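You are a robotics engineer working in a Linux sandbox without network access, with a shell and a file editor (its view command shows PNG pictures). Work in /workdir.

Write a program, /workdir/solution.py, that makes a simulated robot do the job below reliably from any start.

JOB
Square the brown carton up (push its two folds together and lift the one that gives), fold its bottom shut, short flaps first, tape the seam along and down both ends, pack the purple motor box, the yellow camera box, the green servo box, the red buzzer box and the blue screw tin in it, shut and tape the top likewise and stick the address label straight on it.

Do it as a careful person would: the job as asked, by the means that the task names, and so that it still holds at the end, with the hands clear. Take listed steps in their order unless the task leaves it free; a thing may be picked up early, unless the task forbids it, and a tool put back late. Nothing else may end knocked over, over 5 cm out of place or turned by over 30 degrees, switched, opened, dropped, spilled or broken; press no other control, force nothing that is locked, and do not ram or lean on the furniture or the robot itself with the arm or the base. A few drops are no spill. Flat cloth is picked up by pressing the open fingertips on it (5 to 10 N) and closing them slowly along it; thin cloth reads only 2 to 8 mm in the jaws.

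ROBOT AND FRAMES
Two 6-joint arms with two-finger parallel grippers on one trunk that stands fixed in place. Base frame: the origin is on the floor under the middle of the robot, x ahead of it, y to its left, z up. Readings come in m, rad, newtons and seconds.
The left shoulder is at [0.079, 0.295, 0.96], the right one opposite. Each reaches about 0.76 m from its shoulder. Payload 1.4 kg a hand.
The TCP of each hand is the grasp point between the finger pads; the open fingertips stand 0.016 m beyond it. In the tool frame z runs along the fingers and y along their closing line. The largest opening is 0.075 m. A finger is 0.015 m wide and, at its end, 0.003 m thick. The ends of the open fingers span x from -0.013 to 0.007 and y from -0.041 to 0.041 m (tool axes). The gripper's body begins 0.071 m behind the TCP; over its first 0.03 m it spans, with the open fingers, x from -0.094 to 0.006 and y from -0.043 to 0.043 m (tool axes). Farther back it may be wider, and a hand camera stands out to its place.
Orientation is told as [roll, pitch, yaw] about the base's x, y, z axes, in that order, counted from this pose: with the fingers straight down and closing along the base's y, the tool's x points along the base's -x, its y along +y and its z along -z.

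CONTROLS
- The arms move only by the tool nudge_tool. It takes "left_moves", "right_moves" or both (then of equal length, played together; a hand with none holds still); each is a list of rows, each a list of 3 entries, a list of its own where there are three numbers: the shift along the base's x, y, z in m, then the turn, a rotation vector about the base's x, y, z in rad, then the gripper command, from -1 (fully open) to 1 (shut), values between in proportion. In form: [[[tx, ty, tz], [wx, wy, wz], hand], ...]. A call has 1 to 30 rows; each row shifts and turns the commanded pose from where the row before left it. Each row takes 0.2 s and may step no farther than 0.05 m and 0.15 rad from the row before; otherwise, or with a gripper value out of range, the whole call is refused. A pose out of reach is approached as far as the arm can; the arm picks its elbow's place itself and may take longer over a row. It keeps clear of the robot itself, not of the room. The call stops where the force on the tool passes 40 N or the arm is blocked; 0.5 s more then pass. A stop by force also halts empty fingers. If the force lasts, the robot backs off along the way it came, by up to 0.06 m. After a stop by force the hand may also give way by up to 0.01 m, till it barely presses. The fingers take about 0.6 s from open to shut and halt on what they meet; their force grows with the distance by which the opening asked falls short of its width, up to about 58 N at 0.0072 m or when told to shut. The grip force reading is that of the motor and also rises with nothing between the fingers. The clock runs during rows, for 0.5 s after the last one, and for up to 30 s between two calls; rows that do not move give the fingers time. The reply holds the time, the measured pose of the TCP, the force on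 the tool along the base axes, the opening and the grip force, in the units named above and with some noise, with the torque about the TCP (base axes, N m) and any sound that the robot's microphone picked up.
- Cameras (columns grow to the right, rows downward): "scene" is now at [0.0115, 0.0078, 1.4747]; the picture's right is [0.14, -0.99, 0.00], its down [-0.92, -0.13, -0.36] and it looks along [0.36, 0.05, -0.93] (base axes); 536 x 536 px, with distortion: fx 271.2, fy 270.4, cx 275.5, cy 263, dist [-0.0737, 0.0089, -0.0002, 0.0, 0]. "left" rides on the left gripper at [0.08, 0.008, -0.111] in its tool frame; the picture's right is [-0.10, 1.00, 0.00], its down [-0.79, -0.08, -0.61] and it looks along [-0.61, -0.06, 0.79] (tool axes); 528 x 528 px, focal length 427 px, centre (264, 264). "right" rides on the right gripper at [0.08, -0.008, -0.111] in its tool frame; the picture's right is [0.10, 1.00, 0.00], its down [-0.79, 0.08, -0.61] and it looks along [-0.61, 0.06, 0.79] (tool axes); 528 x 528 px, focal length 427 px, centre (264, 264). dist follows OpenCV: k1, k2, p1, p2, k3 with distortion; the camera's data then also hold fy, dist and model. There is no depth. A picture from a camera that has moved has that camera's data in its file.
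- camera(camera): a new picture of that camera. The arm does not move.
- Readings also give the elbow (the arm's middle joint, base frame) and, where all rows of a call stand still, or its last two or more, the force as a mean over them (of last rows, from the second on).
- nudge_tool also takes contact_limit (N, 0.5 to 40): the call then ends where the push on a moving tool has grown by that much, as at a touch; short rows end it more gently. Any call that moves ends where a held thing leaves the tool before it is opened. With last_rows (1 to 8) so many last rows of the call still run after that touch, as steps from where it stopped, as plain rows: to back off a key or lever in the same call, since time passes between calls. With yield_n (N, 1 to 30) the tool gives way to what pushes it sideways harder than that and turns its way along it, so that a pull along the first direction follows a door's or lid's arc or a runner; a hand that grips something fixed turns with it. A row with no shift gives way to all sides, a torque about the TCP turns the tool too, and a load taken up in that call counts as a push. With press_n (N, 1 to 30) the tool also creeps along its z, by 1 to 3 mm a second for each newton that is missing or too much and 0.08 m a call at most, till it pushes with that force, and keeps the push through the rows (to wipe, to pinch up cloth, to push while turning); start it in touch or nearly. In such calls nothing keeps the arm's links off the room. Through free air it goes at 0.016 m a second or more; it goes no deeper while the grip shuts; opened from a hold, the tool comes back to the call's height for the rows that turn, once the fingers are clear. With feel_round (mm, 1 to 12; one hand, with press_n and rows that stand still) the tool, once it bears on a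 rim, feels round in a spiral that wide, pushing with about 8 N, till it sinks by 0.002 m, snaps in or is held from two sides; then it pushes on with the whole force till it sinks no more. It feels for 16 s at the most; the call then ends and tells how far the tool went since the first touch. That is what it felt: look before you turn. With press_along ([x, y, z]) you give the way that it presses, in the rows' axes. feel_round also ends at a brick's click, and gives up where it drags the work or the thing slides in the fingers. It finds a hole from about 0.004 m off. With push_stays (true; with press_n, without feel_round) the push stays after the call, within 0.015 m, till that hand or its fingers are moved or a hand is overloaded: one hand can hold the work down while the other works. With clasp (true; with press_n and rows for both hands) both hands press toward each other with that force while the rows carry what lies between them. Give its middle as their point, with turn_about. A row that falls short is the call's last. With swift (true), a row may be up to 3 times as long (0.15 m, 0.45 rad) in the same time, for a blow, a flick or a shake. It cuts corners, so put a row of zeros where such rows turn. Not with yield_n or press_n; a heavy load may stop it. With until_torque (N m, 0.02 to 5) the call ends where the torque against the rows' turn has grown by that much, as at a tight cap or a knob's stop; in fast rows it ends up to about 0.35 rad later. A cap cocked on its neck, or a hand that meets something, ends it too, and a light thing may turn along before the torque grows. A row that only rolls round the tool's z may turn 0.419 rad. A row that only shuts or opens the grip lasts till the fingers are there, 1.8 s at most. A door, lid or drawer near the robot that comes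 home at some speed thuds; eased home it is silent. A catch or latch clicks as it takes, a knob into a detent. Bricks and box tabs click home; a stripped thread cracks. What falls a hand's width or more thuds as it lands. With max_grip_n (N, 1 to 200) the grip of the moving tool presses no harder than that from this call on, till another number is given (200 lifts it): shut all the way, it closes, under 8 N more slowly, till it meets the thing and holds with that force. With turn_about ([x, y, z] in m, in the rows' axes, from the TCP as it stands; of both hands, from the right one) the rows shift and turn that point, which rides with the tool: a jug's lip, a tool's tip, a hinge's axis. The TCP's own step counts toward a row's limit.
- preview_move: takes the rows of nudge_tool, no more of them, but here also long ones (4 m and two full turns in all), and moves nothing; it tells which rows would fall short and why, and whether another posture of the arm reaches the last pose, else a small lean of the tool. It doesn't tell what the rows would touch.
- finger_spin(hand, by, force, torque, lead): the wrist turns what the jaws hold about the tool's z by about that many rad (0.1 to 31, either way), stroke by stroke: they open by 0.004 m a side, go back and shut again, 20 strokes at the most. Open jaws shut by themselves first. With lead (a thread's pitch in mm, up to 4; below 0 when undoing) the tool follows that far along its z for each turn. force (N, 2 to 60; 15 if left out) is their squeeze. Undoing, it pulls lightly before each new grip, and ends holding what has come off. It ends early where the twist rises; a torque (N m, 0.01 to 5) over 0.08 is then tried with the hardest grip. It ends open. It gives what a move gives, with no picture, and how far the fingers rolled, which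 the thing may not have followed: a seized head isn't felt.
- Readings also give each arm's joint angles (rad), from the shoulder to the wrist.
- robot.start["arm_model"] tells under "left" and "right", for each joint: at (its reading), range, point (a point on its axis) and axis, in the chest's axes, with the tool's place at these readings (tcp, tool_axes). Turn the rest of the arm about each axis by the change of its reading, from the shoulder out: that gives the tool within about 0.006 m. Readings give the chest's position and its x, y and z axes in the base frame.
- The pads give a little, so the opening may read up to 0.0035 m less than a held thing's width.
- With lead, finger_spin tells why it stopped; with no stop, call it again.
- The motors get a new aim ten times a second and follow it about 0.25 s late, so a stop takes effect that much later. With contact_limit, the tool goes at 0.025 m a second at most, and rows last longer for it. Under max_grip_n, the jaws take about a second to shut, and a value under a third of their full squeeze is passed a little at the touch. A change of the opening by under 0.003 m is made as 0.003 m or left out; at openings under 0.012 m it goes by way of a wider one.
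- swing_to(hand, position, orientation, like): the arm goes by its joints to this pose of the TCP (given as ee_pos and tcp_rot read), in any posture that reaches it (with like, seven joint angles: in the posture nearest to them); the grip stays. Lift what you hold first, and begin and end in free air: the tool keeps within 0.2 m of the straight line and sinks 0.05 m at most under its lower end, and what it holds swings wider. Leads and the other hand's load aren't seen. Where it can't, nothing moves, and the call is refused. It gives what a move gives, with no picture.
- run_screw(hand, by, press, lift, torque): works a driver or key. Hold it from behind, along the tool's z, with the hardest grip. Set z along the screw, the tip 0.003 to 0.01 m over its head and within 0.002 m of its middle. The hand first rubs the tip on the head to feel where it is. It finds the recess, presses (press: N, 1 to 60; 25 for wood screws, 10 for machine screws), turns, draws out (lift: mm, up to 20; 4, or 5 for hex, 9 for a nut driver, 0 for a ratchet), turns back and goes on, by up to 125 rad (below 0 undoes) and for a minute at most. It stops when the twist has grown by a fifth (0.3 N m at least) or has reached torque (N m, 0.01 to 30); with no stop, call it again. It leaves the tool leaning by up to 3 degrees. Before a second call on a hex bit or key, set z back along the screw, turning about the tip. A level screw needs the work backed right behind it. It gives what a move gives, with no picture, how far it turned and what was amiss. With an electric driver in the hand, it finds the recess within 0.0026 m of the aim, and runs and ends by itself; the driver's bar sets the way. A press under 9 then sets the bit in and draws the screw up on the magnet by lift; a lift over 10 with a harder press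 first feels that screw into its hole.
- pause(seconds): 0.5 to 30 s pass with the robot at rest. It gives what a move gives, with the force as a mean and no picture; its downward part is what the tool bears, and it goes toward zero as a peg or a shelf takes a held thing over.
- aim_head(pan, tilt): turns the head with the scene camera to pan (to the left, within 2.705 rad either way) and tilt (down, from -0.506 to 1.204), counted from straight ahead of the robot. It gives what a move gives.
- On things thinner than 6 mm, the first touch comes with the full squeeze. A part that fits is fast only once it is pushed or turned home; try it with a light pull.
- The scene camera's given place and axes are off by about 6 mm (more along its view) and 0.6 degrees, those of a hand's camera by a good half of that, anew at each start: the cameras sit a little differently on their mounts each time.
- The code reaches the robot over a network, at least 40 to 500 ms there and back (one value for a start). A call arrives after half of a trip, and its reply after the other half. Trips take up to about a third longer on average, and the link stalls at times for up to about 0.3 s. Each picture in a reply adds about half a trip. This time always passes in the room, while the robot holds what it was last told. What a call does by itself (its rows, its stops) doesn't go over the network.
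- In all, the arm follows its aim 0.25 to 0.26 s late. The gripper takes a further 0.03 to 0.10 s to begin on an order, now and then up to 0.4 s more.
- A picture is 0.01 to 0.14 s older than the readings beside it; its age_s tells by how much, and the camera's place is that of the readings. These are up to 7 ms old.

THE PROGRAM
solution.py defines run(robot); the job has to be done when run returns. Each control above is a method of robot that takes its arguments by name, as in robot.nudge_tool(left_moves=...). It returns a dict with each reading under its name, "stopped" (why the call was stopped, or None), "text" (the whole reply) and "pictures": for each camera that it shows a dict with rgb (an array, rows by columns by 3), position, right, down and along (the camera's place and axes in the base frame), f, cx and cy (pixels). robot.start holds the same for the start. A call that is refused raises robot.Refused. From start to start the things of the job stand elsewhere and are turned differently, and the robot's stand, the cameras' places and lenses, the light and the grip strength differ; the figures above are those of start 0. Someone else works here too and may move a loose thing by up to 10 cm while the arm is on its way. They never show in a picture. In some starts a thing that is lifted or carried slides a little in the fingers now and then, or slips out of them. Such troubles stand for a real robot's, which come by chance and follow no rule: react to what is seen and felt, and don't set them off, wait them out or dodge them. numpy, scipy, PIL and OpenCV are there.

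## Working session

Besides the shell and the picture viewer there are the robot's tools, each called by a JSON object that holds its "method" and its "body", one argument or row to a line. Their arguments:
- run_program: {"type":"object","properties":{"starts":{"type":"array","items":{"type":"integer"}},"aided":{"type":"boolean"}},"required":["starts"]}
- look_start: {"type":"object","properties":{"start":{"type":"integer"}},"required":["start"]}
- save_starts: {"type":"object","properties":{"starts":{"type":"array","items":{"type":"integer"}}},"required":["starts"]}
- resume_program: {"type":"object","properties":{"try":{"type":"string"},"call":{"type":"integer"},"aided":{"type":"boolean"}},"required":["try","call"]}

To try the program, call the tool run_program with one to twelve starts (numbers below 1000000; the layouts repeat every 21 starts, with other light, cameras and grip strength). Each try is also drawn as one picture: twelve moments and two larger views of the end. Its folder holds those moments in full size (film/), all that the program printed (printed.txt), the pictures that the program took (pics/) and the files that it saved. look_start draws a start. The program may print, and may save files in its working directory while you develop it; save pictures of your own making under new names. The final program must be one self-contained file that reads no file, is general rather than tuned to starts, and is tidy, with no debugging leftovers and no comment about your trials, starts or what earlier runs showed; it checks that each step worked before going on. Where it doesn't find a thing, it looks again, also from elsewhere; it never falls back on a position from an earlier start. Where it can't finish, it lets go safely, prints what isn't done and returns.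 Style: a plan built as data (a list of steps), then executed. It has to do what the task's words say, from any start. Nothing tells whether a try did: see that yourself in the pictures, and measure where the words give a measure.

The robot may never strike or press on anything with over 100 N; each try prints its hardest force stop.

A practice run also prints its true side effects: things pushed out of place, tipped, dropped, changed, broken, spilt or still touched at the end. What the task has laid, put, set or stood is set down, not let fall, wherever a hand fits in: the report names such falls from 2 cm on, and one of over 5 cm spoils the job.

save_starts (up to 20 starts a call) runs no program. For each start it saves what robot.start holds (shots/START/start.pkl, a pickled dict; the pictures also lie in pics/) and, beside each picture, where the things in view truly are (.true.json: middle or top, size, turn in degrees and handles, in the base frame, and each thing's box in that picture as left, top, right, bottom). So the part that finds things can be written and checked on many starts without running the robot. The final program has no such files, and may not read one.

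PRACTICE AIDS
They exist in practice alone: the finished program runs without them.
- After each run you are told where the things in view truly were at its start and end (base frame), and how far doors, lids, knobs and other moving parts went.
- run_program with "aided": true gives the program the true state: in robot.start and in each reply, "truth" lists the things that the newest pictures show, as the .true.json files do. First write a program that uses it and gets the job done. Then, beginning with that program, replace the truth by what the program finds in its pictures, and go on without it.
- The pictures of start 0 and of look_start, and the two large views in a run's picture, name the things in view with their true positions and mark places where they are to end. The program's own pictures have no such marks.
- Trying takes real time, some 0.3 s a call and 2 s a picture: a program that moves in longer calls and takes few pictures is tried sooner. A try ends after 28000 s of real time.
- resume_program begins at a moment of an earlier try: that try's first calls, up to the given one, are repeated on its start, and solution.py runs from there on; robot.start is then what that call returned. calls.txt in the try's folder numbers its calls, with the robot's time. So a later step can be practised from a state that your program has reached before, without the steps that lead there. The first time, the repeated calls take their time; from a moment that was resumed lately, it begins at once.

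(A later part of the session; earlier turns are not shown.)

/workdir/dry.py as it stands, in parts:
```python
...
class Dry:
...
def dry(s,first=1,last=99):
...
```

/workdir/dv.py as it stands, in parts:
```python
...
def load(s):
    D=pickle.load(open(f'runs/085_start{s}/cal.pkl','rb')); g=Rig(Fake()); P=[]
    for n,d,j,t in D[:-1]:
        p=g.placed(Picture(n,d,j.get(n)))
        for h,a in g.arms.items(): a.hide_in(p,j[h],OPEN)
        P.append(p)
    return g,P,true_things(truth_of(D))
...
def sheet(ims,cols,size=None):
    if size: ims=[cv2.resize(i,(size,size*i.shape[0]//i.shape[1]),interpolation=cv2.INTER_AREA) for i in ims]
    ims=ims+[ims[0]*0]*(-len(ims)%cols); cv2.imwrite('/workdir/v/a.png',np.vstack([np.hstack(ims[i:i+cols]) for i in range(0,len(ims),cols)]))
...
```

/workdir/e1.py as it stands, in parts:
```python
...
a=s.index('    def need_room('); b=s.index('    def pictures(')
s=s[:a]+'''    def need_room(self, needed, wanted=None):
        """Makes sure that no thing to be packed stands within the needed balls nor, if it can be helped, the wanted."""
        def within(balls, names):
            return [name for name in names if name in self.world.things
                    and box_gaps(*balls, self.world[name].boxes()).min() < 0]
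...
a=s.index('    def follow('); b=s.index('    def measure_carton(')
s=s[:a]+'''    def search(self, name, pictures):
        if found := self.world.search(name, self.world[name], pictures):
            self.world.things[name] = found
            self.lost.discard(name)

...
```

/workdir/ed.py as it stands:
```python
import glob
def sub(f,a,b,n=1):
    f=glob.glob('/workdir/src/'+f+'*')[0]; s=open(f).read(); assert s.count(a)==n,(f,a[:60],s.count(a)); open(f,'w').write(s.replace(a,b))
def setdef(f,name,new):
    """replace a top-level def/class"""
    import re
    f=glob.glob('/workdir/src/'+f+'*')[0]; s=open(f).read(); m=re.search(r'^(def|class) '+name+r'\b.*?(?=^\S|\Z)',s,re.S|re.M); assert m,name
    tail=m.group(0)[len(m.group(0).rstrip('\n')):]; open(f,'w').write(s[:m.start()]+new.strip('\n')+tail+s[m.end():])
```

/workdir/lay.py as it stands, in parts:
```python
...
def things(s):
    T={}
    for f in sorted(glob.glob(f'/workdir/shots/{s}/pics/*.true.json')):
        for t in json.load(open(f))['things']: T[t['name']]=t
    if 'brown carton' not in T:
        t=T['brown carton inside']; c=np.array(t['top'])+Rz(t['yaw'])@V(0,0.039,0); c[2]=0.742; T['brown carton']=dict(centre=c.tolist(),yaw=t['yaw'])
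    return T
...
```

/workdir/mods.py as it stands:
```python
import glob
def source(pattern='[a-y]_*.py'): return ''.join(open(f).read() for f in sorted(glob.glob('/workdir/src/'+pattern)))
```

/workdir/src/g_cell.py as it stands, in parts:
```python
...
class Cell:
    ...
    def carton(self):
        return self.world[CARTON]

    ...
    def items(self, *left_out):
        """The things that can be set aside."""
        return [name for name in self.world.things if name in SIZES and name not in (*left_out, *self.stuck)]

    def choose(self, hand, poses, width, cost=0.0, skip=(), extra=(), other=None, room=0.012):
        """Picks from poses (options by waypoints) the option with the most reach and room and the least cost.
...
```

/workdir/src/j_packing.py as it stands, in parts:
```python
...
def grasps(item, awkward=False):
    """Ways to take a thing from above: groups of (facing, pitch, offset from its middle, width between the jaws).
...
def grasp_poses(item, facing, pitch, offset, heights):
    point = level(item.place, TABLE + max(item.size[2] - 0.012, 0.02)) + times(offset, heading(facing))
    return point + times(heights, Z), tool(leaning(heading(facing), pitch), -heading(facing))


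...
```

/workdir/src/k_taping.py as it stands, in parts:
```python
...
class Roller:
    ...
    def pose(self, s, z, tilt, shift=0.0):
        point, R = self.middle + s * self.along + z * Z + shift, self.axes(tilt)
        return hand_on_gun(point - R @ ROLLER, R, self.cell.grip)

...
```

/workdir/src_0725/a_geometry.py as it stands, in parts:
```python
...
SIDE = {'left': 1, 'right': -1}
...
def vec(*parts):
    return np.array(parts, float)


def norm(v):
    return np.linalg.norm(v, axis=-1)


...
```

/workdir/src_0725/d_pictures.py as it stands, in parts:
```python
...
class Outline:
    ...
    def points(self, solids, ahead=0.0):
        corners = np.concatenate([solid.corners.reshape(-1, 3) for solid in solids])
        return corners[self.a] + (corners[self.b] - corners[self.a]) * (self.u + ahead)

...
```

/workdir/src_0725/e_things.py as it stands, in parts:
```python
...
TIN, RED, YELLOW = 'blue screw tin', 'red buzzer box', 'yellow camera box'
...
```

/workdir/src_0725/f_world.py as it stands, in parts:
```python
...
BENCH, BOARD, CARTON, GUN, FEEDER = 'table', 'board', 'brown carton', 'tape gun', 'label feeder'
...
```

```bash
cd /workdir; cat src/j_packing.py
```

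```text
# ---------------------------------------------------------------------------------------------------------------------
# Picking the things up, setting them aside and packing them
# ---------------------------------------------------------------------------------------------------------------------

# The hand that packs a thing, its place in the carton (to the left, ahead) and how far the hand may lean there. The
# places leave room for the short flaps to be folded far in.
Slot = namedtuple('Slot', 'hand left ahead leans')
SLOTS = {TIN: Slot('right', 0.085, 0, (36, 50)), RED: Slot('left', -0.068, 0, (25, 40)),
         GREEN: Slot('right', 0.027, 0.027, (12, 25)), YELLOW: Slot('right', -0.018, 0.027, (-3, 9)),
         PURPLE: Slot('left', 0, -0.028, (5, 15))}
FLOOR = TABLE + 0.0065
Grasp = namedtuple('Grasp', 'choice pitch width')
Held = namedtuple('Held', 'name item width pose way')   # its pose in the tool frame, and the way it was taken by


def grasps(item, awkward=False):
    """Ways to take a thing from above: groups of (facing, pitch, offset from its middle, width between the jaws).
    For packing, an oblong thing is taken by its ends, so that it comes to lie across the carton."""
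    pitches = range(-15 * awkward, 56, 5)
    if item.round:
        return [(*options(range(0, 360, 15), pitches, [0]), item.size[0])]
    groups = ((90, 270), *item.size[:2]), ((0, 180), *item.size[1::-1])
    return [(*options(item.place[2] + vec(*turns), pitches, vec(0, 1, -1)[:1 + 2 * awkward] * (depth / 2 - 0.011)), width)
            for turns, width, depth in groups[:1 + int(awkward or item.size[0] == item.size[1])]]


def grasp_poses(item, facing, pitch, offset, heights):
    point = level(item.place, TABLE + max(item.size[2] - 0.012, 0.02)) + times(offset, heading(facing))
    return point + times(heights, Z), tool(leaning(heading(facing), pitch), -heading(facing))


def plan_grasp(cell, name):
    """The best grasp from which a thing can be lowered into its slot."""
    item, slot, found = cell.world[name], SLOTS[name], []
    for (facing, pitch, offset, width), slack in itertools.product(grasps(item), (0.02, 0.013)):
        mismatch = np.abs(pitch - np.clip(pitch, *slot.leans))
        cost = 0.006 * mismatch + 0.001 * np.abs(pitch - np.mean(slot.leans)) + 9 * (mismatch > 25) - 15 * slack
        poses = grasp_poses(item, facing, pitch, offset, vec(0.06, 0.03, 0))
        choice = cell.choose(slot.hand, poses, width + slack, cost, (name, BENCH), room=0.008)
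        if choice.way and mismatch[choice.index] <= 25:
            found.append(Grasp(choice, pitch[choice.index, 0], width + slack))
    return max(found, key=lambda grasp: grasp.choice.score, default=None)


def pick(cell, name, hand, way, width):
    """Takes a thing by way of three waypoints and lifts it."""
    rig = cell.rig
    cell.travel(hand, way[0], width)
    way = cell.confirm(name, way, hand, 'scene')
    Servo(rig).follow(hand, [way[1], way[2], way[2]])
    item = cell.world[name]
    if np.abs(rig.jaws(hand, 0, max_grip_n=20) - item.size).min() > 0.006:
        rig.jaws(hand, width)
        rig.move({hand: way[0]}, 0.02)
        raise Trouble(f'the fingers missed the {name}')
    (p, R), (centre, axes) = rig.pose(hand), cell.world.things.pop(name).pose()
    spot = (centre - p) @ R * vec(1, 0, 1)
    cell.load[hand] = np.array([np.r_[spot, norm(item.size) / 2 - 0.008]])
    cell.held[hand] = Held(name, item, rig.opening(hand), (spot, R.T @ axes), way)
    with carrying(cell, hand):
        rig.go({hand: way[0]}, step=0.02)


@contextlib.contextmanager
def carrying(cell, hand):
    """Watches over the thing in a hand. If it gets lost on the way, it has to be looked for afresh."""
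    held = cell.held[hand]
    try:
        yield
    finally:
        if cell.rig.opening(hand) < held.width - 0.008:
            cell.load[hand], cell.world.things[held.name] = NO_LOAD, cell.held.pop(hand).item
            cell.lost.add(held.name)
            raise Trouble(f'the {held.name} slipped out of the fingers')


def set_down(cell, hand, way, into=None):
    """Lowers the thing in a hand along some waypoints, opens the jaws a little and comes back the same way."""
    servo = Servo(cell.rig)
    with carrying(cell, hand):
        cell.travel(hand, way[0])
        way = cell.confirm(into, way, 'scene') if into else way
        for pose in way:
            servo.go({hand: pose}, step=0.015)
            require(cell.rig.opening(hand) > cell.held[hand].width - 0.008, 'the hand is empty')
    cell.rig.jaws(hand, cell.held.pop(hand).width + 0.012)
    cell.load[hand] = NO_LOAD
    cell.rig.go({hand: [shifted(pose, servo.lead[hand]) for pose in way[-2::-1]]}, step=0.02)


def free_places(cell, name, keep_out):
    """Places on the table for a thing, the best first: near, clear of all else, and outside the work's area."""
    item, world = cell.world[name], cell.world
    points = grid(np.arange(0.28, 0.71, 0.015), np.arange(-0.5, 0.5, 0.015), [TABLE + item.height]).T
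    points = points[(world[BENCH].room(points) > 0.035) & (norm(points - item.pose()[0]) < 0.3)]
    gap = box_gaps(points[:, None], 0.03, world.boxes(name, BENCH)).min(1)
    if keep_out:
        gap = np.minimum(gap, (norm(points[:, None] - keep_out[0]) - keep_out[1]).min(1) - 0.022)
    middle = level(work_spot(cell, TAPING_SPOT), points[0, 2])
    cost = (0.3 * norm(points - item.pose()[0]) + 2 * np.maximum(0.04 - gap, 0)
            + 2 * np.maximum(0.21 - norm(points - middle), 0)
            + np.maximum(0.04 - box_gaps(points[:, None], 0.03, (cell.gun_rest or world[GUN]).boxes()).min(1), 0))
    return points[gap > 0.012][np.argsort(cost[gap > 0.012])]


def set_aside(cell, name, keep_out=None):
    """Moves a thing to a free place, turned so that it can be packed from there. Returns whether there was a way."""
    item, world, home = cell.world[name], cell.world, cell.rig.arms[SLOTS[name].hand].home
    blocked = None
    for point in free_places(cell, name, keep_out)[:120:3]:
        moved = item.changed(place=level(point, bearing(point - home) + 90))
        cell.world = world.having({name: moved})
        later = plan_grasp(cell, name)
        cell.world = world
        if not later or later.choice.blockers:
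            continue
        found, period = [], 180 if item.size[0] > item.size[1] else 90
        for (facing, pitch, offset, width), hand, slack in itertools.product(grasps(item, True), SIDE, (0.02, 0.013)):
            turn = wrap(moved.place[2] - item.place[2], period) * (not item.round)
            poses = zip(grasp_poses(item, facing, pitch, offset, vec(0.06, 0.03, 0)),
                        grasp_poses(moved, facing + turn, pitch, offset, vec(0.06, 0.02, 0.001)))
            poses = [np.concatenate([np.broadcast_to(part, (len(pitch), 3) + part.shape[2:]) for part in pair], 1)
                     for pair in poses]
            cost = 0.002 * np.abs(pitch) + 12 * np.abs(offset) - 15 * slack
            choice = cell.choose(hand, poses, width + slack, cost, (name, BENCH), room=0.008)
            found.append((choice, width + slack))
        choice, width = max(found, key=lambda pair: pair[0].score)
        if choice.way and not choice.blockers:
            break
        blocked = blocked or choice.blockers and choice
    else:
        if blocked:
            raise InTheWay(blocked.blockers, blocked.swept)
        return False
    pick(cell, name, choice.hand, choice.way[:3], width)
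    set_down(cell, choice.hand, choice.way[3:])
    cell.world.things[name] = moved
    return True


def plan_descent(cell, name, grasp):
    """Waypoints that lower the thing in the hand into its slot."""
    slot, carton = SLOTS[name], cell.carton
    (_, item, width, held, _), left = cell.held[slot.hand], carton.side(Y)[2]
    ahead, inwards = away(left), -left * SIDE[slot.hand]
    lean, extra = options(np.linspace(*slot.leans, 4), range(0, 41, 8))
    u = vec(1, 0.75, 0.5, 0.25, 0.1, 0)
    R = about(np.cross(-Z, ahead), 7 * slot.ahead / 0.027) @ tool(leaning(inwards, lean), -inwards)
    corners = held[0] + grid(*((-h, h) for h in item.size / 2 * (0.85, 0.85, 1) ** np.int_(item.round))).T @ held[1].T
    drop = apply(R[:, :, None], corners)[..., 2].min(-1)
    middle = level(carton.place) + left * slot.left + ahead * slot.ahead
    p = level(middle - apply(R, held[0])) + times(FLOOR + 0.001 - drop, Z)
    p = p + times(u, 0.165 * Z - 0.6 * slot.ahead * ahead)
    outwards = heading(bearing(middle - cell.rig.arms[slot.hand].home))
    R = about(np.cross(outwards, Z), extra * np.maximum(2 * u - 1, 0)) @ R
    walls = [plate._replace(half=plate.half - 0.004) for plate in carton.boxes()]
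    cost = 0.006 * np.abs(lean - grasp.pitch) + 0.002 * extra
    return best_of(cell.choose(slot.hand, (p, R), width + 0.004, cost, (CARTON, BENCH), walls, room=0.008)).way


def in_carton(cell, name, pictures):
    """Whether pictures show a thing's colour inside the carton."""
    item, (p, R) = Item(name), cell.carton.pose()
    points = level(p, FLOOR + 0.8 * item.size[2]) + grid(np.arange(-0.104, 0.105, 0.004),
                                                         np.arange(-0.068, 0.069, 0.004), [0]).T @ R.T
    for picture in pictures:
        shown = points[sample(picture.likeness(item.colour) * picture.clear, picture.project(points)[:, None])[:, 0] > 0.5]
        for plate in cell.carton.solids():
            shown = shown[entry(plate.corners, picture.p, shown - picture.p) > 1]
        if len(shown) * 0.004 ** 2 > 0.15 * item.area:
            return True
    return False


def make_graspable(cell, name):
    """Sets a thing down where the packing hand can take it; if it stands too near the carton, that goes away first."""
    if not set_aside(cell, name):
        carton = cell.carton
        drag(cell, carton.place + 0.06 * unit(level(carton.place - cell.world[name].place)))
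        cell.look(CARTON, name)
        require(set_aside(cell, name, carton.surroundings(0.03)), f'the {name} cannot be taken')
    cell.look(name)


def is_packed(cell, name, closely):
    """Looks for a thing in the carton: with the head, and closely with a hand as well."""
    cell.park()
    if in_carton(cell, name, cell.pictures('scene')):
        return True
    views = (cell.view(hand, cell.carton.pose()[0], 0.1 * X - 0.25 * SIDE[hand] * Y - Z, 0.3) for hand in SIDE)
    return closely and any(in_carton(cell, name, [view]) for view in views)


def pack(cell, name):
    hand = SLOTS[name].hand
    cell.look(CARTON)
    if not is_packed(cell, name, name in cell.lost):
        cell.look(name)
        if not plan_grasp(cell, name):
            make_graspable(cell, name)
        slide_to(cell, PACKING_SPOT, 2)
        require(grasp := plan_grasp(cell, name), f'the {name} cannot be taken')
        item = cell.world[name]
        pick(cell, name, hand, best_of(grasp.choice).way, grasp.width)
        set_down(cell, hand, plan_descent(cell, name, grasp), CARTON)
        if not in_carton(cell, name, cell.pictures(hand, 'scene')) and not is_packed(cell, name, True):
            cell.world.things[name] = item
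            cell.lost.add(name)
            raise Trouble(f'the {name} is not in the carton')
    cell.world.things.pop(name, None)
    cell.lost.discard(name)
```

```bash
cd /workdir; cat dry.py; cat src/g_cell.py
```

```text
"""kinematic dry run of the PLAN on the modelled layouts"""
from dv import *
import sys,traceback
V=False
class Dry:
    def __init__(s):
        s.start=pickle.load(open('/workdir/shots/0/start.pkl','rb')); s.r=dict(s.start); s.r['right_ft_force']=[0,0,0]; s.A={h:Arm(h) for h in SIDE}; s.t=0
        s.P={h:(np.array(s.r[h+'_ee_pos']),Rotation.from_euler('xyz',s.r[h+'_tcp_rot']).as_matrix()@DOWN) for h in SIDE}; s.low=9
    def rep(s,**k):
        for h,(p,R) in s.P.items(): s.r[h+'_ee_pos']=p; s.r[h+'_tcp_rot']=Rotation.from_matrix(R@DOWN).as_euler('xyz'); s.r[h+'_joint angles']=np.insert(s.A[h].joints(p,R),2,0)
        return {**s.r,'stopped':None,'heard':'rip',**k}
    def nudge_tool(s,left_moves=None,right_moves=None,contact_limit=None,**k):
        if contact_limit: return s.rep(stopped='touch')
        s.t+=0.2*len(left_moves or right_moves)+0.7
        for h,M in(('left',left_moves),('right',right_moves)):
            for d,w,gr in M or []:
                assert norm(d)<=0.05 and norm(w)<=0.15,('row',d,w); p,R=s.P[h]; s.P[h]=p+d,spin(w)@R; m=s.A[h].reach(s.P[h])
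                if m<-0.02 : s.low=min(s.low,m)
                if m<-5: raise Trouble('DRY out of reach '+h)
                s.r[h+'_opening']=(1-gr)/2*OPEN if gr<1 else s.shut(h)
        return s.rep()
    def shut(s,h):
        p=s.P[h][0]; c=s.cell
        if h in c.held: return c.held[h].width
        for n in [n for n in c.world.things if n in SIZES]:
            if norm(c.world[n].pose()[0]-p)<0.025: return c.world[n].size[0]
        if h=='right' and(c.grip or GUN in c.world.things and norm(c.world[GUN].pose()[0]-p)<0.08): return HANDLE
        return 0.003
    def pause(s,seconds): s.t+=seconds; return s.rep()
    def aim_head(s,**k): return s.rep()
Cell.pictures=lambda s,*c:[None]
def _look(s,*n):
    s.park()
    if s.outcomes: s.world.things[CARTON]=s.outcomes[0]; s.outcomes=[]
    if NOISE:
        for k,t in s.world.things.items():
            if k not in(BENCH,BOARD): t.place=t.place+RNG.normal(0,1,3)*(0.0007,0.0007,0.4)
Cell.look=_look; NOISE=int(os.environ.get('NOISE',0)); RNG=np.random.default_rng(NOISE)
_ex=Cell.expect
def ex(s,n,**k):
    if NOISE and 'place' in k: k['place']=k['place']+RNG.normal(0,1,3)*(0.005,0.005,2)
    if NOISE and 'skew' in k and k['skew']<80: k['skew']+=RNG.uniform(-8,3); k['place']=s.carton.place+(0.011,0.01,2)+RNG.normal(0,1,3)*(0.003,0.003,1)
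    elif NOISE and 'place' in k and s.carton.lying and s.carton.skew>20: k['skew']=s.carton.skew-RNG.uniform(2,6)
    _ex(s,n,**k)
Cell.expect=ex
Cell.confirm=lambda s,n,w,*c:w
Cell.measure_carton=lambda s,*a,**k:1
Cell.see_flap_pair=lambda s:(s.park(),s.carton.flaps[1,s.flap_pair()])[1]
import dv
dv.measure_grip=lambda *a:None; dv.layers_gape=lambda *a:True
Roller.felt=lambda s,n:0
TAPED=[0]
Carton.tape_shares=lambda s,p:[TAPED[0]]*2
def _after(name,v):
    f=getattr(dv,name)
    def g(*a): f(*a); TAPED[0]=v
    setattr(dv,name,g)
_after('run_tape',1); _after('swing_over',0)
World.refine=lambda s,n,t,p,k=1:(t,Fit(0,1,1))
_rg=Roller.go
def rg(s,*a,**k): m=s.middle; a=list(a); a[4:5]=[min(x,0.01) for x in a[4:5]]; _rg(s,*a,**k); s.middle=m
Roller.go=rg
_in=[False]
def _inc(c,n,p): return n not in c.world.things
dv.in_carton=_inc
_sa=dv.set_aside
def sa(c,n,k=None): p=c.world[n].place; r=_sa(c,n,k); LOG.append(f"{'aside' if r else 'STUCK'} {n.split()[0]} {norm((c.world[n].place-p)[:2]):.2f}"); return r
dv.set_aside=sa
_pc=dv.push_carton
def pc(c):
    if os.environ.get('NOPUSH') or not _pc(c): return False
    LOG.append('push %.2f,%.2f,%.0f'%tuple(c.carton.place)); PICS.append(topview(c.world,'push')); return True
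dv.push_carton=pc; PICS=[]
_sf=dv.slide_carton
def sf(c): _sf(c); LOG.append('slide %.2f,%.2f,%.0f'%tuple(c.carton.place)); PICS.append(topview(c.world,'slide'))
dv.slide_carton=sf
_ch=Cell.choose
def ch(s,hand,poses,width,cost=0.0,skip=(),extra=(),other=None,room=0.012):
    global WHY
    r=_ch(s,hand,poses,width,cost,skip,extra,other,room)
    if not r.way:
        arm=s.rig.arms[hand]; p,R=poses[0],np.broadcast_to(poses[1],poses[0].shape+(3,)); q=arm.joints(p,R); M=arm.margin(q); m=M.min(1); ok=m>0.03; i=m.argmax()
        WHY=f'{hand} m{m.max():.2f}@{M[i].argmin()}/{M.shape[1]} q{q[i,M[i].argmin()].round(2)} n{ok.sum()}/{len(ok)}'
        if ok.any():
            names=['plate','trunk']+[n for n,t in s.world.things.items() if n not in tuple(skip)+tuple(SIZES) for b in t.boxes()]+['neigh']+['extra']*len(extra)+['arm']
            G=arm.gaps(q[ok],hand_balls(s.rig.width[hand] if width is None else width),s.world.boxes(*skip,*SIZES)+list(extra),other); i=G.min((1,2)).argmax(); w,k=np.unravel_index(G[i].argmin(),G[i].shape); WHY+=f' gap {G[i].min():.3f} {names[k]}@{w}'
    return r
Cell.choose=ch
_bo=dv.best_of
def bo(*C):
    b=max(C,key=lambda c:c.score); f=sys._getframe(1).f_code.co_name
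    if not b.way: raise Trouble('no pose in '+f+' '+WHY)
    b=_bo(*C); m=Arm(b.hand).reach((np.array([w[0] for w in b.way]),np.array([w[1] for w in b.way]))).min()
    if m<0.1 or V: LOG.append(f'{f}:{b.hand[0]} m{m:.2f}'+(f' s{b.score:.2f}' if V else ''))
    return b
dv.best_of=bo
class Stop(Exception): pass
def _raise(c): raise Stop()
def dry(s,first=1,last=99):
    global LOG
    TAPED[0]=0; r=Dry(); c=Cell(r); r.cell=c; c.world=layout(s); c.padding=0; ims=[]; out=[]; t0=time.time()
    for i,st in enumerate(PLAN):
        if i<first or i>last: continue
        LOG=[]; r.low=9; _in[0]=False; why=None
        try: why=carry_out(c,st)
        except Stop as e:
            why='@'+'/'.join(f.name+':'+str(f.lineno) for f in traceback.extract_tb(e.__context__.__traceback__)[1:5])
        if LOG or why or r.low<0: out.append(f"[{i}] "+', '.join(LOG)+(f' LOW {r.low:.2f}' if r.low<0 else '')+(' FAIL '+why if why else ''))
        if i in(1,5,8,11,22) or why: ims.append(topview(c.world,f'{s}:{i}'))
        if why: break
    print(s,f'{r.t:.0f}s/{time.time()-t0:.0f}s',' '.join(out),flush=True); return ims,c
if __name__=='__main__':
    dv.print=lambda *a:LOG.append('<'+str(a[0]).split(': ',1)[-1]+'>'); dv.let_go_safely=_raise; A=[int(a) for a in sys.argv[1:]] or range(21); V=len(A)==1; ims=[]
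    for s in A: I=dry(s,1,int(os.environ.get('LAST',99)))[0]; ims+=PICS*V+I if V else I[-1:]
    sheet(ims,4)

# ---------------------------------------------------------------------------------------------------------------------
# The work cell: choosing poses, travelling and looking
# ---------------------------------------------------------------------------------------------------------------------

Choice = namedtuple('Choice', 'score hand index way blockers swept')
NO_LOAD = np.zeros((0, 4))
HEAD_TILT = 1.0
PARKED = {hand: (vec(0.33, 0.42 * side, 1.05), about(Y, -25) @ DOWN) for hand, side in SIDE.items()}


class InTheWay(Trouble):
    """Some of the things to be packed stand where a move needs room."""

    def __init__(self, names, swept):
        super().__init__('no room because of the ' + ' and the '.join(names))
        self.names, self.swept = names, swept


class Moved(Trouble):
    """A thing is no longer where the move was planned for."""


def best_of(*choices):
    """The best of some choices, provided that it is possible and nothing stands in its way."""
    best = max(choices, key=lambda choice: choice.score)
    require(best.way, 'no pose of the hand has the reach and the room')
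    if best.blockers:
        raise InTheWay(best.blockers, best.swept)
    return best


class Cell:
    def __init__(self, robot):
        self.rig, self.world = Rig(robot), World()
        self.load = dict.fromkeys(SIDE, NO_LOAD)        # balls of what each hand carries, in its tool frame
        self.padding = 0.025                            # added to the hands until the arms are calibrated
        self.held = {}                                  # the thing to be packed that a hand carries
        self.grip = self.gun_home = self.gun_rest = None
        self.outcomes = []                              # states that the carton may be in, the likeliest first
        self.lost = set()                               # things that are not where they were last seen
        self.stuck = set()                              # things that could not be set aside

    @property
    def carton(self):
        return self.world[CARTON]

    def expect(self, name, **changes):
        self.world.things[name] = self.world[name].changed(**changes)
        if 'place' in changes:
            self.stuck.clear()

    def hand(self, hand, width=None):
        fingers = hand_balls(self.rig.width[hand] if width is None else width)
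        return np.vstack([fingers, self.load[hand]]) + vec(0, 0, 0, self.padding)

    def arm_balls(self, hand):
        return self.rig.arms[hand].balls(self.rig.joints(hand), self.hand(hand))

    def items(self, *left_out):
        """The things that can be set aside."""
        return [name for name in self.world.things if name in SIZES and name not in (*left_out, *self.stuck)]

    def choose(self, hand, poses, width, cost=0.0, skip=(), extra=(), other=None, room=0.012):
        """Picks from poses (options by waypoints) the option with the most reach and room and the least cost.
        skip names things that may be touched; extra boxes and the other arm's balls may not."""
        arm, items = self.rig.arms[hand], self.items(*skip)
        balls = hand_balls(self.rig.width[hand] if width is None else width) + vec(0, 0, 0, self.padding)
        p, R = poses[0], np.broadcast_to(poses[1], poses[0].shape + (3,))
        q = arm.joints(p, R)
        margin = arm.margin(q).min(1)
        hope = np.where(margin > 0.03, np.minimum(margin, 0.25) - np.ravel(cost), -np.inf)
        boxes = [self.world[name].boxes()[0] for name in items] + self.world.boxes(*skip, *items) + list(extra)
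        score, index, order = -np.inf, None, np.argsort(-hope)
        for some in np.split(order, range(30, len(order), 30)):
            if not len(some := some[hope[some] > score]):
                break
            gaps = arm.gaps(q[some], balls, boxes, other).min(1)
            blocked = gaps[:, :len(items)] < 0.003
            tightest = np.minimum(np.where(blocked, 1, gaps[:, :len(items)]).min(1, initial=room),
                                  gaps[:, len(items):].min(1))
            scores = np.where(tightest > 0.001, hope[some] - 0.3 * (1 - tightest / room) - blocked.sum(1), -np.inf)
            if scores.max() > score:
                score, index, blockers = scores.max(), some[scores.argmax()], blocked[scores.argmax()]
        if index is None:
            return Choice(score, hand, None, [], [], None)
        return Choice(score, hand, index, list(zip(p[index], R[index])), list(itertools.compress(items, blockers)),
                      joined(arm.balls(q[index], balls)))

    def need_room(self, *ball_sets):
        """Makes sure that no thing that can be set aside stands within some sets of balls."""
        balls = joined(*ball_sets)
        if names := [name for name in self.items() if box_gaps(*balls, self.world[name].boxes()).min() < 0]:
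            raise InTheWay(names, balls)

    def way_to(self, hand, pose, width):
        """Waypoints that lead a hand to a pose through free air."""
        rig, arm = self.rig, self.rig.arms[hand]
        width = rig.width[hand] if width is None else width
        start, goal = arm.joints(*rig.aim[hand]), arm.joints(*pose[:2])
        require(arm.margin(goal) > -0.03, 'a pose is out of reach')
        path = arm.route(start if arm.margin(start) > -0.2 else rig.joints(hand), goal,
                         self.hand(hand, max(width, rig.width[hand])), self.world.boxes(), self.arm_balls(OTHER[hand]))
        return [pose + (width,) for pose in arm.poses_along(path, 0.025 if len(self.load[hand]) else 0.038)]

    def travel(self, hand, pose, width=None):
        self.rig.go({hand: self.way_to(hand, pose, width)}, step=0.04, hold=1)

    def travel_both(self, poses, widths=(None, None)):
        """Moves the hands together where they keep apart that way, else one after the other."""
        ways = {hand: self.way_to(hand, pose, width) for (hand, pose), width in zip(poses.items(), widths)}
        rows, balls = np.arange(max(map(len, ways.values()))), []
        for hand, way in ways.items():
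            arm, (p, R, _) = self.rig.arms[hand], map(np.array, zip(*way))
            balls += arm.balls(arm.joints(p, R)[np.minimum(rows, len(way) - 1)], self.hand(hand, OPEN))
        apart = ball_gap(*balls)
        if apart.min() > min(0.07, apart[0] - 0.005, apart[-1] - 0.005) > 0.02:
            self.rig.go(ways, step=0.04, hold=1)
        else:
            for (hand, pose), width in zip(poses.items(), widths):
                self.travel(hand, pose, width)

    def park(self, *hands):
        """Takes hands out of the way and out of the head's view."""
        poses = {hand: PARKED[hand] for hand in hands or SIDE if not self.parked(hand)}
        if len(poses) == 2:
            self.travel_both(poses)
        elif poses:
            self.travel(*next(iter(poses.items())))
        for hand in poses:
            if not len(self.load[hand]) and self.rig.off_course(hand):
                self.rig.take_over(hand)

    def parked(self, hand):
        return norm(self.rig.aim[hand][0] - PARKED[hand][0]) < 0.03

    def pictures(self, *cameras):
        pictures = [self.rig.picture(camera) for camera in cameras]
        for picture, hand in itertools.product(pictures, SIDE):
            p, R = self.rig.pose(hand)
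            for ball in self.load[hand]:
                picture.hide((p + R @ ball[:3])[None], ball[3:] + 0.005)
        return pictures

    def view(self, hand, target, direction, distance):
        """A picture of a point from the hand's camera, taken from about a direction and distance."""
        rng, (spot, axes), arm = np.random.default_rng(0), self.rig.eye[hand], self.rig.arms[hand]
        along = unit(unit(direction) + rng.normal(0, 0.3, (3000, 3)) * rng.random((3000, 1)))
        far = distance * np.exp(rng.normal(0, 0.12, 3000))
        R = tool(along, rng.normal(size=(3000, 3))) @ about(X, -12) @ axes.T
        p, R = at(target - times(far, along), R, spot)
        cost = (np.arccos(np.minimum(along @ unit(direction), 1)) + np.abs(np.log(far / distance))
                + 0.4 * np.nan_to_num(norm((arm.joints(p, R) - self.rig.joints(hand)) * JOINT_LEVER)))
        choice = self.choose(hand, (p[:, None], R[:, None]), None, cost, other=self.arm_balls(OTHER[hand]), room=0.05)
        require(choice.way and not choice.blockers, 'the hand finds no place to look from')
        self.travel(hand, choice.way[0])
        return self.pictures(hand)[0]

    def other_views(self):
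        """Pictures of the table from ever other places."""
        self.park()
        yield self.pictures('scene')
        for pan in (0.3, -0.3):
            self.rig.call('aim_head', pan=pan, tilt=HEAD_TILT + 0.1)
            pictures = self.pictures('scene')
            self.rig.call('aim_head', pan=0, tilt=HEAD_TILT)
            yield pictures
        for y, hand in itertools.product((0.27, 0.08), SIDE):
            picture = self.view(hand, vec(0.5, y * SIDE[hand], TABLE), leaning(X, 15), 0.36)
            self.park(hand)
            yield [picture]

    def search(self, name, pictures):
        if found := self.world.search(name, self.world[name], pictures):
            self.world.things[name] = found
            self.lost.discard(name)

    def look(self, *names):
        """Looks at the table afresh. The named things are searched for until they are found."""
        self.park()
        pictures = self.pictures('scene')
        if self.outcomes or self.carton.lying:
            self.world.things[CARTON], self.outcomes = self.world.likeliest(self.outcomes or [self.carton], pictures), []
        for name in [name for name in self.world.things if name not in (BENCH, BOARD)]:
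            thing, result = self.world.refine(name, self.world[name], pictures)
            if result.seen > 0.35 and result.match > GOOD_MATCH:
                self.world.things[name] = thing
                self.lost.discard(name)
            elif result.seen > 0.35 or name in self.lost:
                self.lost.add(name)
                self.search(name, pictures)
        views = self.other_views()
        while lost := sorted(self.lost & set(names)):
            require(pictures := next(views, None), f'the {lost[0]} is nowhere to be seen')
            for name in lost:
                self.search(name, pictures)
        self.park()

    def confirm(self, name, way, *cameras):
        """A last look before the hand closes in. Returns the waypoints, shifted along with the thing."""
        before, pictures = self.world[name], self.pictures(*cameras)
        after, result = self.world.refine(name, before, pictures)
        if result.seen < 0.25:
            return way
        if result.match < GOOD_MATCH:
            singly = [self.world.refine(name, before, [picture]) for picture in pictures]
            after, result = max(singly, key=lambda pair: pair[1].match * (pair[1].seen > 0.25))
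        if result.match < GOOD_MATCH:
            self.lost.add(name)
            self.search(name, pictures)
            raise Moved(f'the {name} is not where it was')
        if getattr(before, 'round', False):
            after.place[2] = before.place[2]
        self.world.things[name] = after
        if norm(after.place[:2] - before.place[:2]) > 0.012:
            raise Moved(f'the {name} has been shifted')
        (p0, R0), (p1, R1) = before.pose(), after.pose()
        return [(p1 + R1 @ R0.T @ (pose[0] - p0), R1 @ R0.T @ pose[1]) + tuple(pose[2:]) for pose in way]

    def approach_carton(self, ways, widths, *cameras):
        """Brings both hands to their first waypoints and has a last look. Returns the corrected waypoints."""
        self.travel_both({hand: way[0] for hand, way in ways.items()}, widths)
        both = iter(self.confirm(CARTON, sum(ways.values(), []), 'scene', *cameras))
        return {hand: [next(both) for _ in way] for hand, way in ways.items()}

    def measure_carton(self, pictures, place=1.0, skew=0.0, flaps=0.0):
        """Takes over the carton's place and shape from pictures, if they fit. Returns how well they do."""
        carton, result = self.world.reshape(self.carton, pictures, place, skew, flaps)
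        if result.match > GOOD_MATCH:
            self.world.things[CARTON] = carton
        return result.match

    def see_carton(self, place=2.0, skew=0.0, flaps=0.0):
        """Parks the arms and measures the carton, which has to be in about the expected state."""
        self.park()
        pictures = self.pictures('scene')
        if self.measure_carton(pictures, place, skew, flaps) <= GOOD_MATCH:
            self.look(CARTON)
            require(self.measure_carton(pictures, place, skew, flaps) > GOOD_MATCH, 'the carton is not as expected')
        return pictures[0]

    def flap_pair(self):
        """The indices of the flaps to the left and right."""
        return [self.carton.side(Y * SIDE[hand])[0] for hand in SIDE]

    def see_flap_pair(self):
        """Measures the carton and returns the angles of the flaps to its left and right, whatever they are."""
        picture = self.see_carton(skew=3, flaps=4)
        for side in self.flap_pair():
            angles = np.arange(-60, 141, 6)
            merits = [agreement(self.carton.with_flap(side, angle).solids(), picture) for angle in angles]
            self.carton.flaps[1, side] = angles[np.argmax(merits - np.abs(angles - self.carton.flaps[1, side]) / 15)]
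        self.measure_carton([picture], 0.5, 2, 4)
        return self.carton.flaps[1, self.flap_pair()]

    def expect_flap_pair(self, angle):
        self.carton.flaps[1, self.flap_pair()] = angle


def calibration_poses(cell, hand, count):
    """Postures, as different as can be, in which the hand's camera sees much of the things."""
    rng, arm, (spot, axes) = np.random.default_rng(0), cell.rig.arms[hand], cell.rig.eye[hand]
    marks = [thing.pose()[0] for name, thing in cell.world.things.items() if name not in (BENCH, BOARD, CARTON)] * 2
    marks = np.array(marks + [plate.centre for plate in cell.carton.boxes()[6:]])
    p = rng.uniform((0.26, -0.12, 0.87), (0.56, 0.42, 1.02), (30000, 3)) * vec(1, SIDE[hand], 1)
    R = tool(level(rng.normal(0, 0.6, p.shape), -1), rng.normal(size=p.shape))
    rays = marks - (p + R @ spot)[:, None]
    x, y, depth = np.moveaxis(rays @ (R @ axes), 2, 0)
    in_view = (np.abs(x) < 0.55 * depth) & (y > -0.55 * depth) & (y < np.where(np.abs(x) < 0.18 * depth, 0.2, -0.15) * depth)
    shown = (in_view & (depth < 0.5) & (unit(rays)[..., 2] < -0.45)).sum(1)
    q = arm.joints(p, R)
    good = np.flatnonzero((arm.margin(q) > 0.15) & (shown >= 5))
    good = good[arm.gaps(q[good], cell.hand(hand, OPEN), cell.world.boxes()).min(1) > 0.035]
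    picks = [good[shown[good].argmax()]]
    while len(picks) < count:
        novelty = norm((q[good, None] - q[picks]) * vec(1, 1, 1, 1, 1, 0.6)).min(1)
        picks.append(good[np.argmax(novelty * np.sqrt(np.minimum(shown[good], 10)))])
    now = cell.rig.joints(hand)
    while picks:
        picks.sort(key=lambda i: -norm((q[i] - now) * JOINT_LEVER))
        now = q[picks.pop()]
        yield arm.pose(now)


def get_ready(cell):
    """Finds all things and calibrates the robot against them."""
    rig = cell.rig
    rig.call('aim_head', pan=0, tilt=HEAD_TILT)
    cell.world = World()
    for pictures in cell.other_views():
        if not (missing := cell.world.survey(pictures)):
            break
    require(not missing, 'not found: ' + ', '.join(missing))
    pictures = cell.pictures('scene')
    for hand in SIDE:
        for pose in calibration_poses(cell, hand, 9):
            with contextlib.suppress(Trouble):          # any posture serves, so one may be left out
                cell.travel(hand, pose, OPEN)
                pictures += cell.pictures(hand)
        cell.park(hand)
    match, count = calibrate(rig, cell.world, pictures)
    require(match > GOOD_MATCH and count >= 6, 'the pictures of the hands do not agree')
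    cell.padding = 0.0
    for name in (BENCH, BOARD):
        cell.world.things[name] = cell.world.refine(name, cell.world[name], pictures[:1])[0]
```

```bash
cd /workdir; cat src/y_plan.py; NOISE=1 python dry.py 12 2>&1 | tail -30
```

```text
# ---------------------------------------------------------------------------------------------------------------------
# The plan
# ---------------------------------------------------------------------------------------------------------------------

Step = namedtuple('Step', 'text action arguments', defaults=[()])

PLAN = [
    Step('find the things and calibrate the arms', get_ready),
    Step('square the carton up', square_up),
    Step('stand it bottom up', stand_up),
    Step('slide it in front of the robot', slide_to, [SHORT_FLAP_SPOT]),
    Step("fold the bottom's short flaps", fold_bottom_short_flaps),
    Step('lay the tape gun ready', lay_gun_crosswise),
    Step('turn the carton for taping', slide_to, [TAPING_SPOT]),
    Step("fold the bottom's long flaps", fold_long_flaps),
    Step('tape the bottom', tape_seam),
    Step('turn the carton over', turn_over),
    Step('turn it for packing', slide_to, [PACKING_SPOT]),
    Step("bend the top's short flaps out", flare_short_flaps),
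    *(Step(f'pack the {name}', pack, [name]) for name in SLOTS),
    Step("fold the top's short flaps", fold_top_short_flaps),
    Step('turn the carton for taping', slide_to, [TAPING_SPOT]),
    Step("fold the top's long flaps", fold_long_flaps),
    Step('tape the top', tape_seam),
    Step('stick the label on', stick_label),
    Step('put the tape gun back', put_gun_back),
    Step('take the hands clear', Cell.park),
]


def let_go_safely(cell):
    """Takes the hands up and away from the work, and sets down what they hold."""
    rig = cell.rig
    for hand in SIDE:
        if rig.width[hand] == 0 and rig.opening(hand) > 0.001 and not len(cell.load[hand]):
            rig.jaws(hand, 0.03)
        if not cell.parked(hand):
            rig.nudge(hand, 0.04 * Z, step=0.01)
    try:
        for hand, held in list(cell.held.items()):
            set_down(cell, hand, held.way)
            cell.world.things[held.name] = held.item
        if cell.grip:
            cell.park('left')
            lay_gun(cell)
        cell.park()
    except Trouble as trouble:
        print(f'Letting go: {trouble}')


def carry_out(cell, step):
    """Does a step, making room and trying again where need be. Returns what went wrong in the end, if anything."""
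    failures, pending = [], {}                          # pending: things to set aside, with the space to keep out of
    for _ in range(16):
        try:
            for name in reversed(list(pending)):
                cell.look(name)
                if not set_aside(cell, name, pending[name]):
                    cell.stuck.add(name)
                del pending[name]
            step.action(cell, *step.arguments)
            cell.stuck.clear()
            return None
        except InTheWay as trouble:
            further = {name: joined(trouble.swept, *pending.values()) for name in trouble.names if name not in pending}
            if not further:
                cell.stuck.add(pending.popitem()[0])
            pending.update(further)
        except Trouble as trouble:
            print(f'{step.text}: {trouble}')
            failures += [trouble] * (not isinstance(trouble, Moved))
            let_go_safely(cell)
            if len(failures) == 4:
                break
    return str(failures[-1] if failures else 'there is no room')


def run(robot):
    cell = Cell(robot)
    for index, step in enumerate(PLAN):
        if reason := carry_out(cell, step):
            print(f'Stopped, because {reason}. Not done: ' + '; '.join(step.text for step in PLAN[index:]))
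            return
    print('The carton is packed, taped and labelled.')
12 1150s/37s [1] plan_opening:l m0.71 s0.27, plan_opening:r m0.87 s0.16, aside blue 0.05, aside purple 0.07, push_carton:l m0.59 s-0.15, push 0.52,0.05,92, aside blue 0.06, aside yellow 0.17, aside green 0.07, push_carton:l m0.87 s0.11, push 0.51,-0.00,90, plan_opening:l m0.96 s0.19, plan_opening:r m0.28 s0.58 [2] tip_over:l m0.34 s0.14 [3] drag:l m0.29 s0.19 [4] crease_short_flap:r m0.77 s0.32, crease_short_flap:l m0.25 s0.21, crease_short_flap:l m0.62 s0.32, crease_short_flap:r m0.30 s0.17 [5] take_gun:r m1.01 s0.25 [6] drag:l m0.50 s0.13 [7] plan_flap_pair:l m0.32 s0.15, plan_flap_pair:r m0.59 s0.25 [8] take_gun:r m0.29 s0.25, plan_flap_hold:l m0.63 s0.16, plan_top_hold:l m0.27 s0.17 [9] swing_over:l m0.78 s0.60, swing_over:r m0.51 s0.60 [10] drag:l m0.60 s0.16 [11] plan_flap_pair:l m0.41 s0.25, plan_flap_pair:r m0.44 s0.25 [12] pack:r m0.27 s0.55, plan_descent:r m0.54 s0.25 [13] pack:l m0.75 s0.55, plan_descent:l m0.63 s0.25 [14] pack:r m0.96 s0.55, plan_descent:r m0.37 s0.21 [15] pack:r m0.89 s0.55, plan_descent:r m0.14 s0.10 [16] pack:l m0.90 s0.55, plan_descent:l m0.28 s0.18 [17] plan_flap_pair:l m0.37 s0.25, plan_flap_pair:r m0.61 s0.25 [18] drag:l m0.60 s0.16 [19] plan_flap_pair:l m0.35 s0.17, plan_flap_pair:r m0.89 s0.25 [20] take_gun:r m0.32 s0.25, plan_flap_hold:l m0.91 s0.16, plan_top_hold:l m0.49 s0.18 [21] plan_label:l m0.25 s-0.03, plan_label:r m0.27 s0.11, press_label:r m0.57 s0.19 [22] take_gun:r m0.57 s0.25
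```

```bash
cd /workdir; cat > t70.py <<'EOF'
import os; os.environ['NOISE']='1'
import dry as D, dv
from dv import *
dv.print=lambda *a:D.LOG.append('<'+str(a[0]).split(': ',1)[-1]+'>'); dv.let_go_safely=D._raise
D.dry(3,1,99); ims,c=D.dry(12,1,99)
sheet(ims,4)
pickle.dump((c.world,c.gun_rest),open('v/w12.pkl','wb'))
print(c.world[TIN].place,c.carton.place)
EOF
python t70.py 2>&1 | tail
```

```text
3 1090s/28s [1] aside yellow 0.13, aside blue 0.12, aside green 0.21, push 0.54,0.01,85
12 681s/39s [1] aside blue 0.05, push 0.52,0.06,91, aside blue 0.06, aside yellow 0.17, aside green 0.07, push 0.52,-0.02,89 [12] STUCK blue 0.00, aside red 0.06, aside purple 0.04, STUCK blue 0.00, STUCK blue 0.00, <the blue screw tin cannot be taken> FAIL @pack:2286/make_graspable:2267/require:34
[ 0.6729 -0.2979 91.8547] [ 0.3969  0.0839 89.1217]
```

View /workdir/v/a.png

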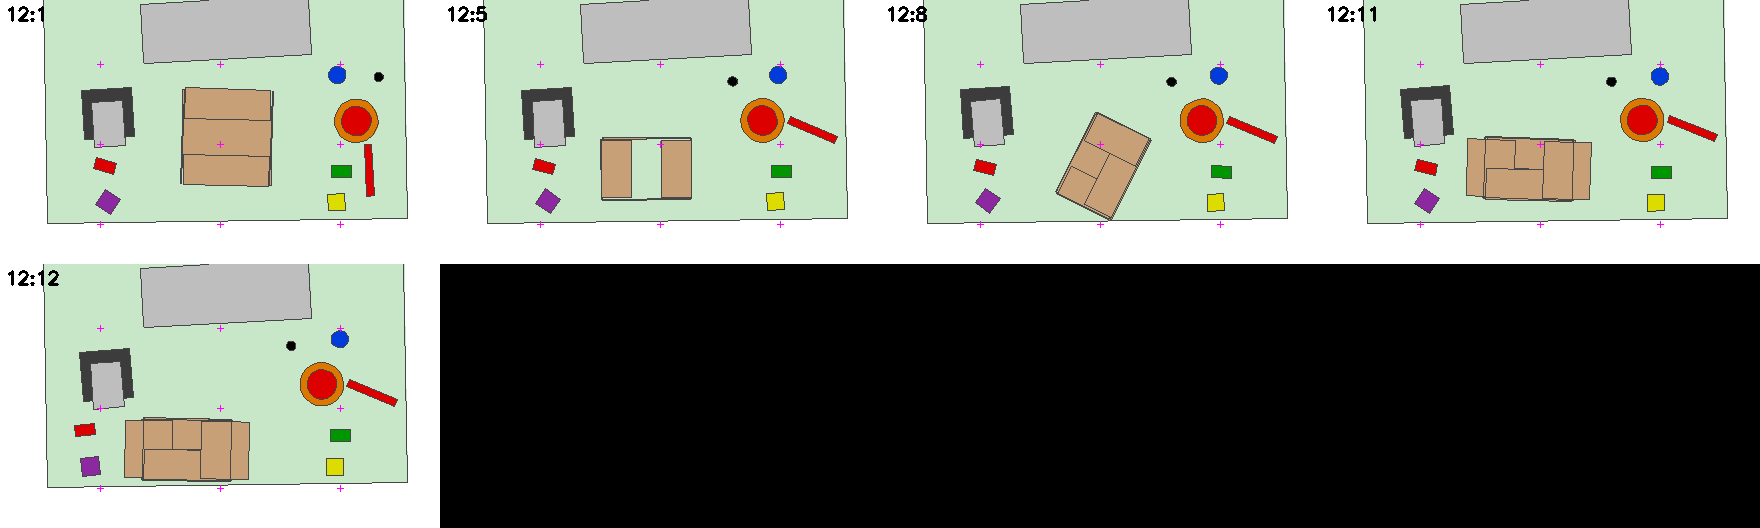

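```bash
cd /workdir; cat > t71.py <<'EOF'
import os
import dry as D, dv
from dv import *
r=D.Dry(); c=Cell(r); r.cell=c; c.world,c.gun_rest=pickle.load(open('v/w12.pkl','rb')); c.padding=0
item=c.world[TIN]
for n,t in c.world.things.items(): print(n,np.round(t.place,3))
for (facing,pitch,offset,width) in grasps(item,True):
  for hand in SIDE:
    poses=grasp_poses(item,facing,pitch,offset,vec(0.06,0.03,0))
    ch=c.choose(hand,poses,width+0.013,0.0,(TIN,BENCH),room=0.008)
    print(hand,ch.score,ch.blockers, D.WHY if not ch.way else (facing[ch.index],pitch[ch.index]))
EOF
python t71.py 2>&1 | tail -20
```

```text
table [ 0.621 -0.012  0.817]
board [ 0.715 -0.018  3.135]
brown carton [ 0.397  0.084 89.122]
label feeder [   0.558    0.283 -175.527]
blue screw tin [ 0.673 -0.298 91.855]
yellow camera box [ 0.354 -0.286 92.424]
green servo box [ 0.432 -0.301 91.063]
tape gun [ 0.555 -0.29  68.127]
red buzzer box [ 0.446  0.339 95.778]
purple motor box [ 0.354  0.325 95.627]
left -inf [] left m-9.00@0/3 q[0.71  nan  nan  nan 1.4  0.69] n0/360
right -inf [] right m1.02@0/3 q[ 0.    0.89  1.46 -0.18  1.57  0.  ] n31/360 gap -0.001 tape gun@2
```

```bash
cd /workdir; pkill -f "for n in 4 5 6"; pkill -f dry.py; cat e4.txt; python - <<'EOF'
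from ed import *
sub('j',"""    cost = (0.3 * norm(points - item.pose()[0]) + 2 * np.maximum(0.04 - gap, 0)
""","""    cost = (0.3 * norm(points - item.pose()[0]) + 2 * np.maximum(0.04 - gap, 0) + 2 * np.maximum(points[:, 0] - 0.62, 0)
""")
EOF
cat > t72.py <<'EOF'
import sys,os; os.environ['NOISE']='1'
import dry as D, dv
from dv import *
dv.print=lambda *a:D.LOG.append('<'+str(a[0]).split(': ',1)[-1]+'>'); dv.let_go_safely=D._raise
I=[]
for seed in map(int,sys.argv[2:]):
    D.RNG=np.random.default_rng(seed)
    ims,c=D.dry(int(sys.argv[1]),1,13); I+=ims[:2]
sheet(I,4)
EOF
python t72.py 12 1 2 3 4 > f1.txt 2>&1 & python t72.py 12 5 6 7 8 > f2.txt 2>&1; wait; cat f1.txt f2.txt
```

```text
0 1121s/39s [1] aside blue 0.08, aside green 0.14, push 0.50,0.04,99 [2] aside yellow 0.23 [13] aside red 0.03
1 1093s/28s [1] aside blue 0.10, aside green 0.06, aside yellow 0.06, push 0.52,0.04,90
2 1108s/33s [1] aside yellow 0.11, aside yellow 0.29, aside blue 0.22, push 0.49,0.02,84 [15] pack:r m0.06
3 1097s/25s [1] aside blue 0.08, aside green 0.07, aside yellow 0.04, push 0.54,0.01,91
4 1041s/25s [1] aside blue 0.06, slide 0.48,0.12,90, aside green 0.10 [15] aside yellow 0.02, pack:r m0.07
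5 1116s/25s [1] aside blue 0.09, aside blue 0.28, aside green 0.05, aside yellow 0.03, push 0.55,0.05,95
12 702s/29s [1] aside blue 0.04, aside green 0.05, aside purple 0.07, push 0.52,0.03,106, aside blue 0.25, aside yellow 0.08, push 0.53,-0.01,92
12 746s/26s [1] aside blue 0.04, aside blue 0.02, aside yellow 0.16, push 0.52,0.07,91, aside yellow 0.02, aside blue 0.25, aside green 0.20, push 0.51,-0.03,89 [5] aside blue 0.18
12 646s/19s [1] push 0.53,0.07,90, aside yellow 0.18, aside blue 0.22, STUCK green 0.00, push 0.53,-0.01,89
12 718s/27s [1] aside blue 0.05, aside yellow 0.16, aside green 0.08, aside purple 0.08, push 0.53,0.07,92, aside blue 0.18, push 0.53,-0.01,87
12 770s/27s [1] aside blue 0.04, aside blue 0.25, aside yellow 0.17, aside green 0.06, aside purple 0.08, push 0.52,0.05,88, aside yellow 0.27, aside green 0.01, push 0.50,-0.03,87 [5] aside yellow 0.24
12 746s/28s [1] aside blue 0.06, aside yellow 0.16, aside green 0.08, aside red 0.03, push 0.50,0.06,92, STUCK green 0.00, aside yellow 0.02, aside blue 0.24, push 0.50,-0.02,88 [5] aside blue 0.04
12 705s/31s [1] aside yellow 0.04, STUCK blue 0.00, aside yellow 0.22, aside green 0.06, aside purple 0.08, push 0.50,0.05,91, aside green 0.15, STUCK blue 0.00, push 0.51,-0.02,92
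12 779s/31s [1] aside blue 0.06, aside blue 0.25, aside yellow 0.18, aside green 0.07, aside yellow 0.03, aside purple 0.08, push 0.51,0.06,88, aside yellow 0.21, push 0.50,-0.02,87 [5] aside green 0.07
```

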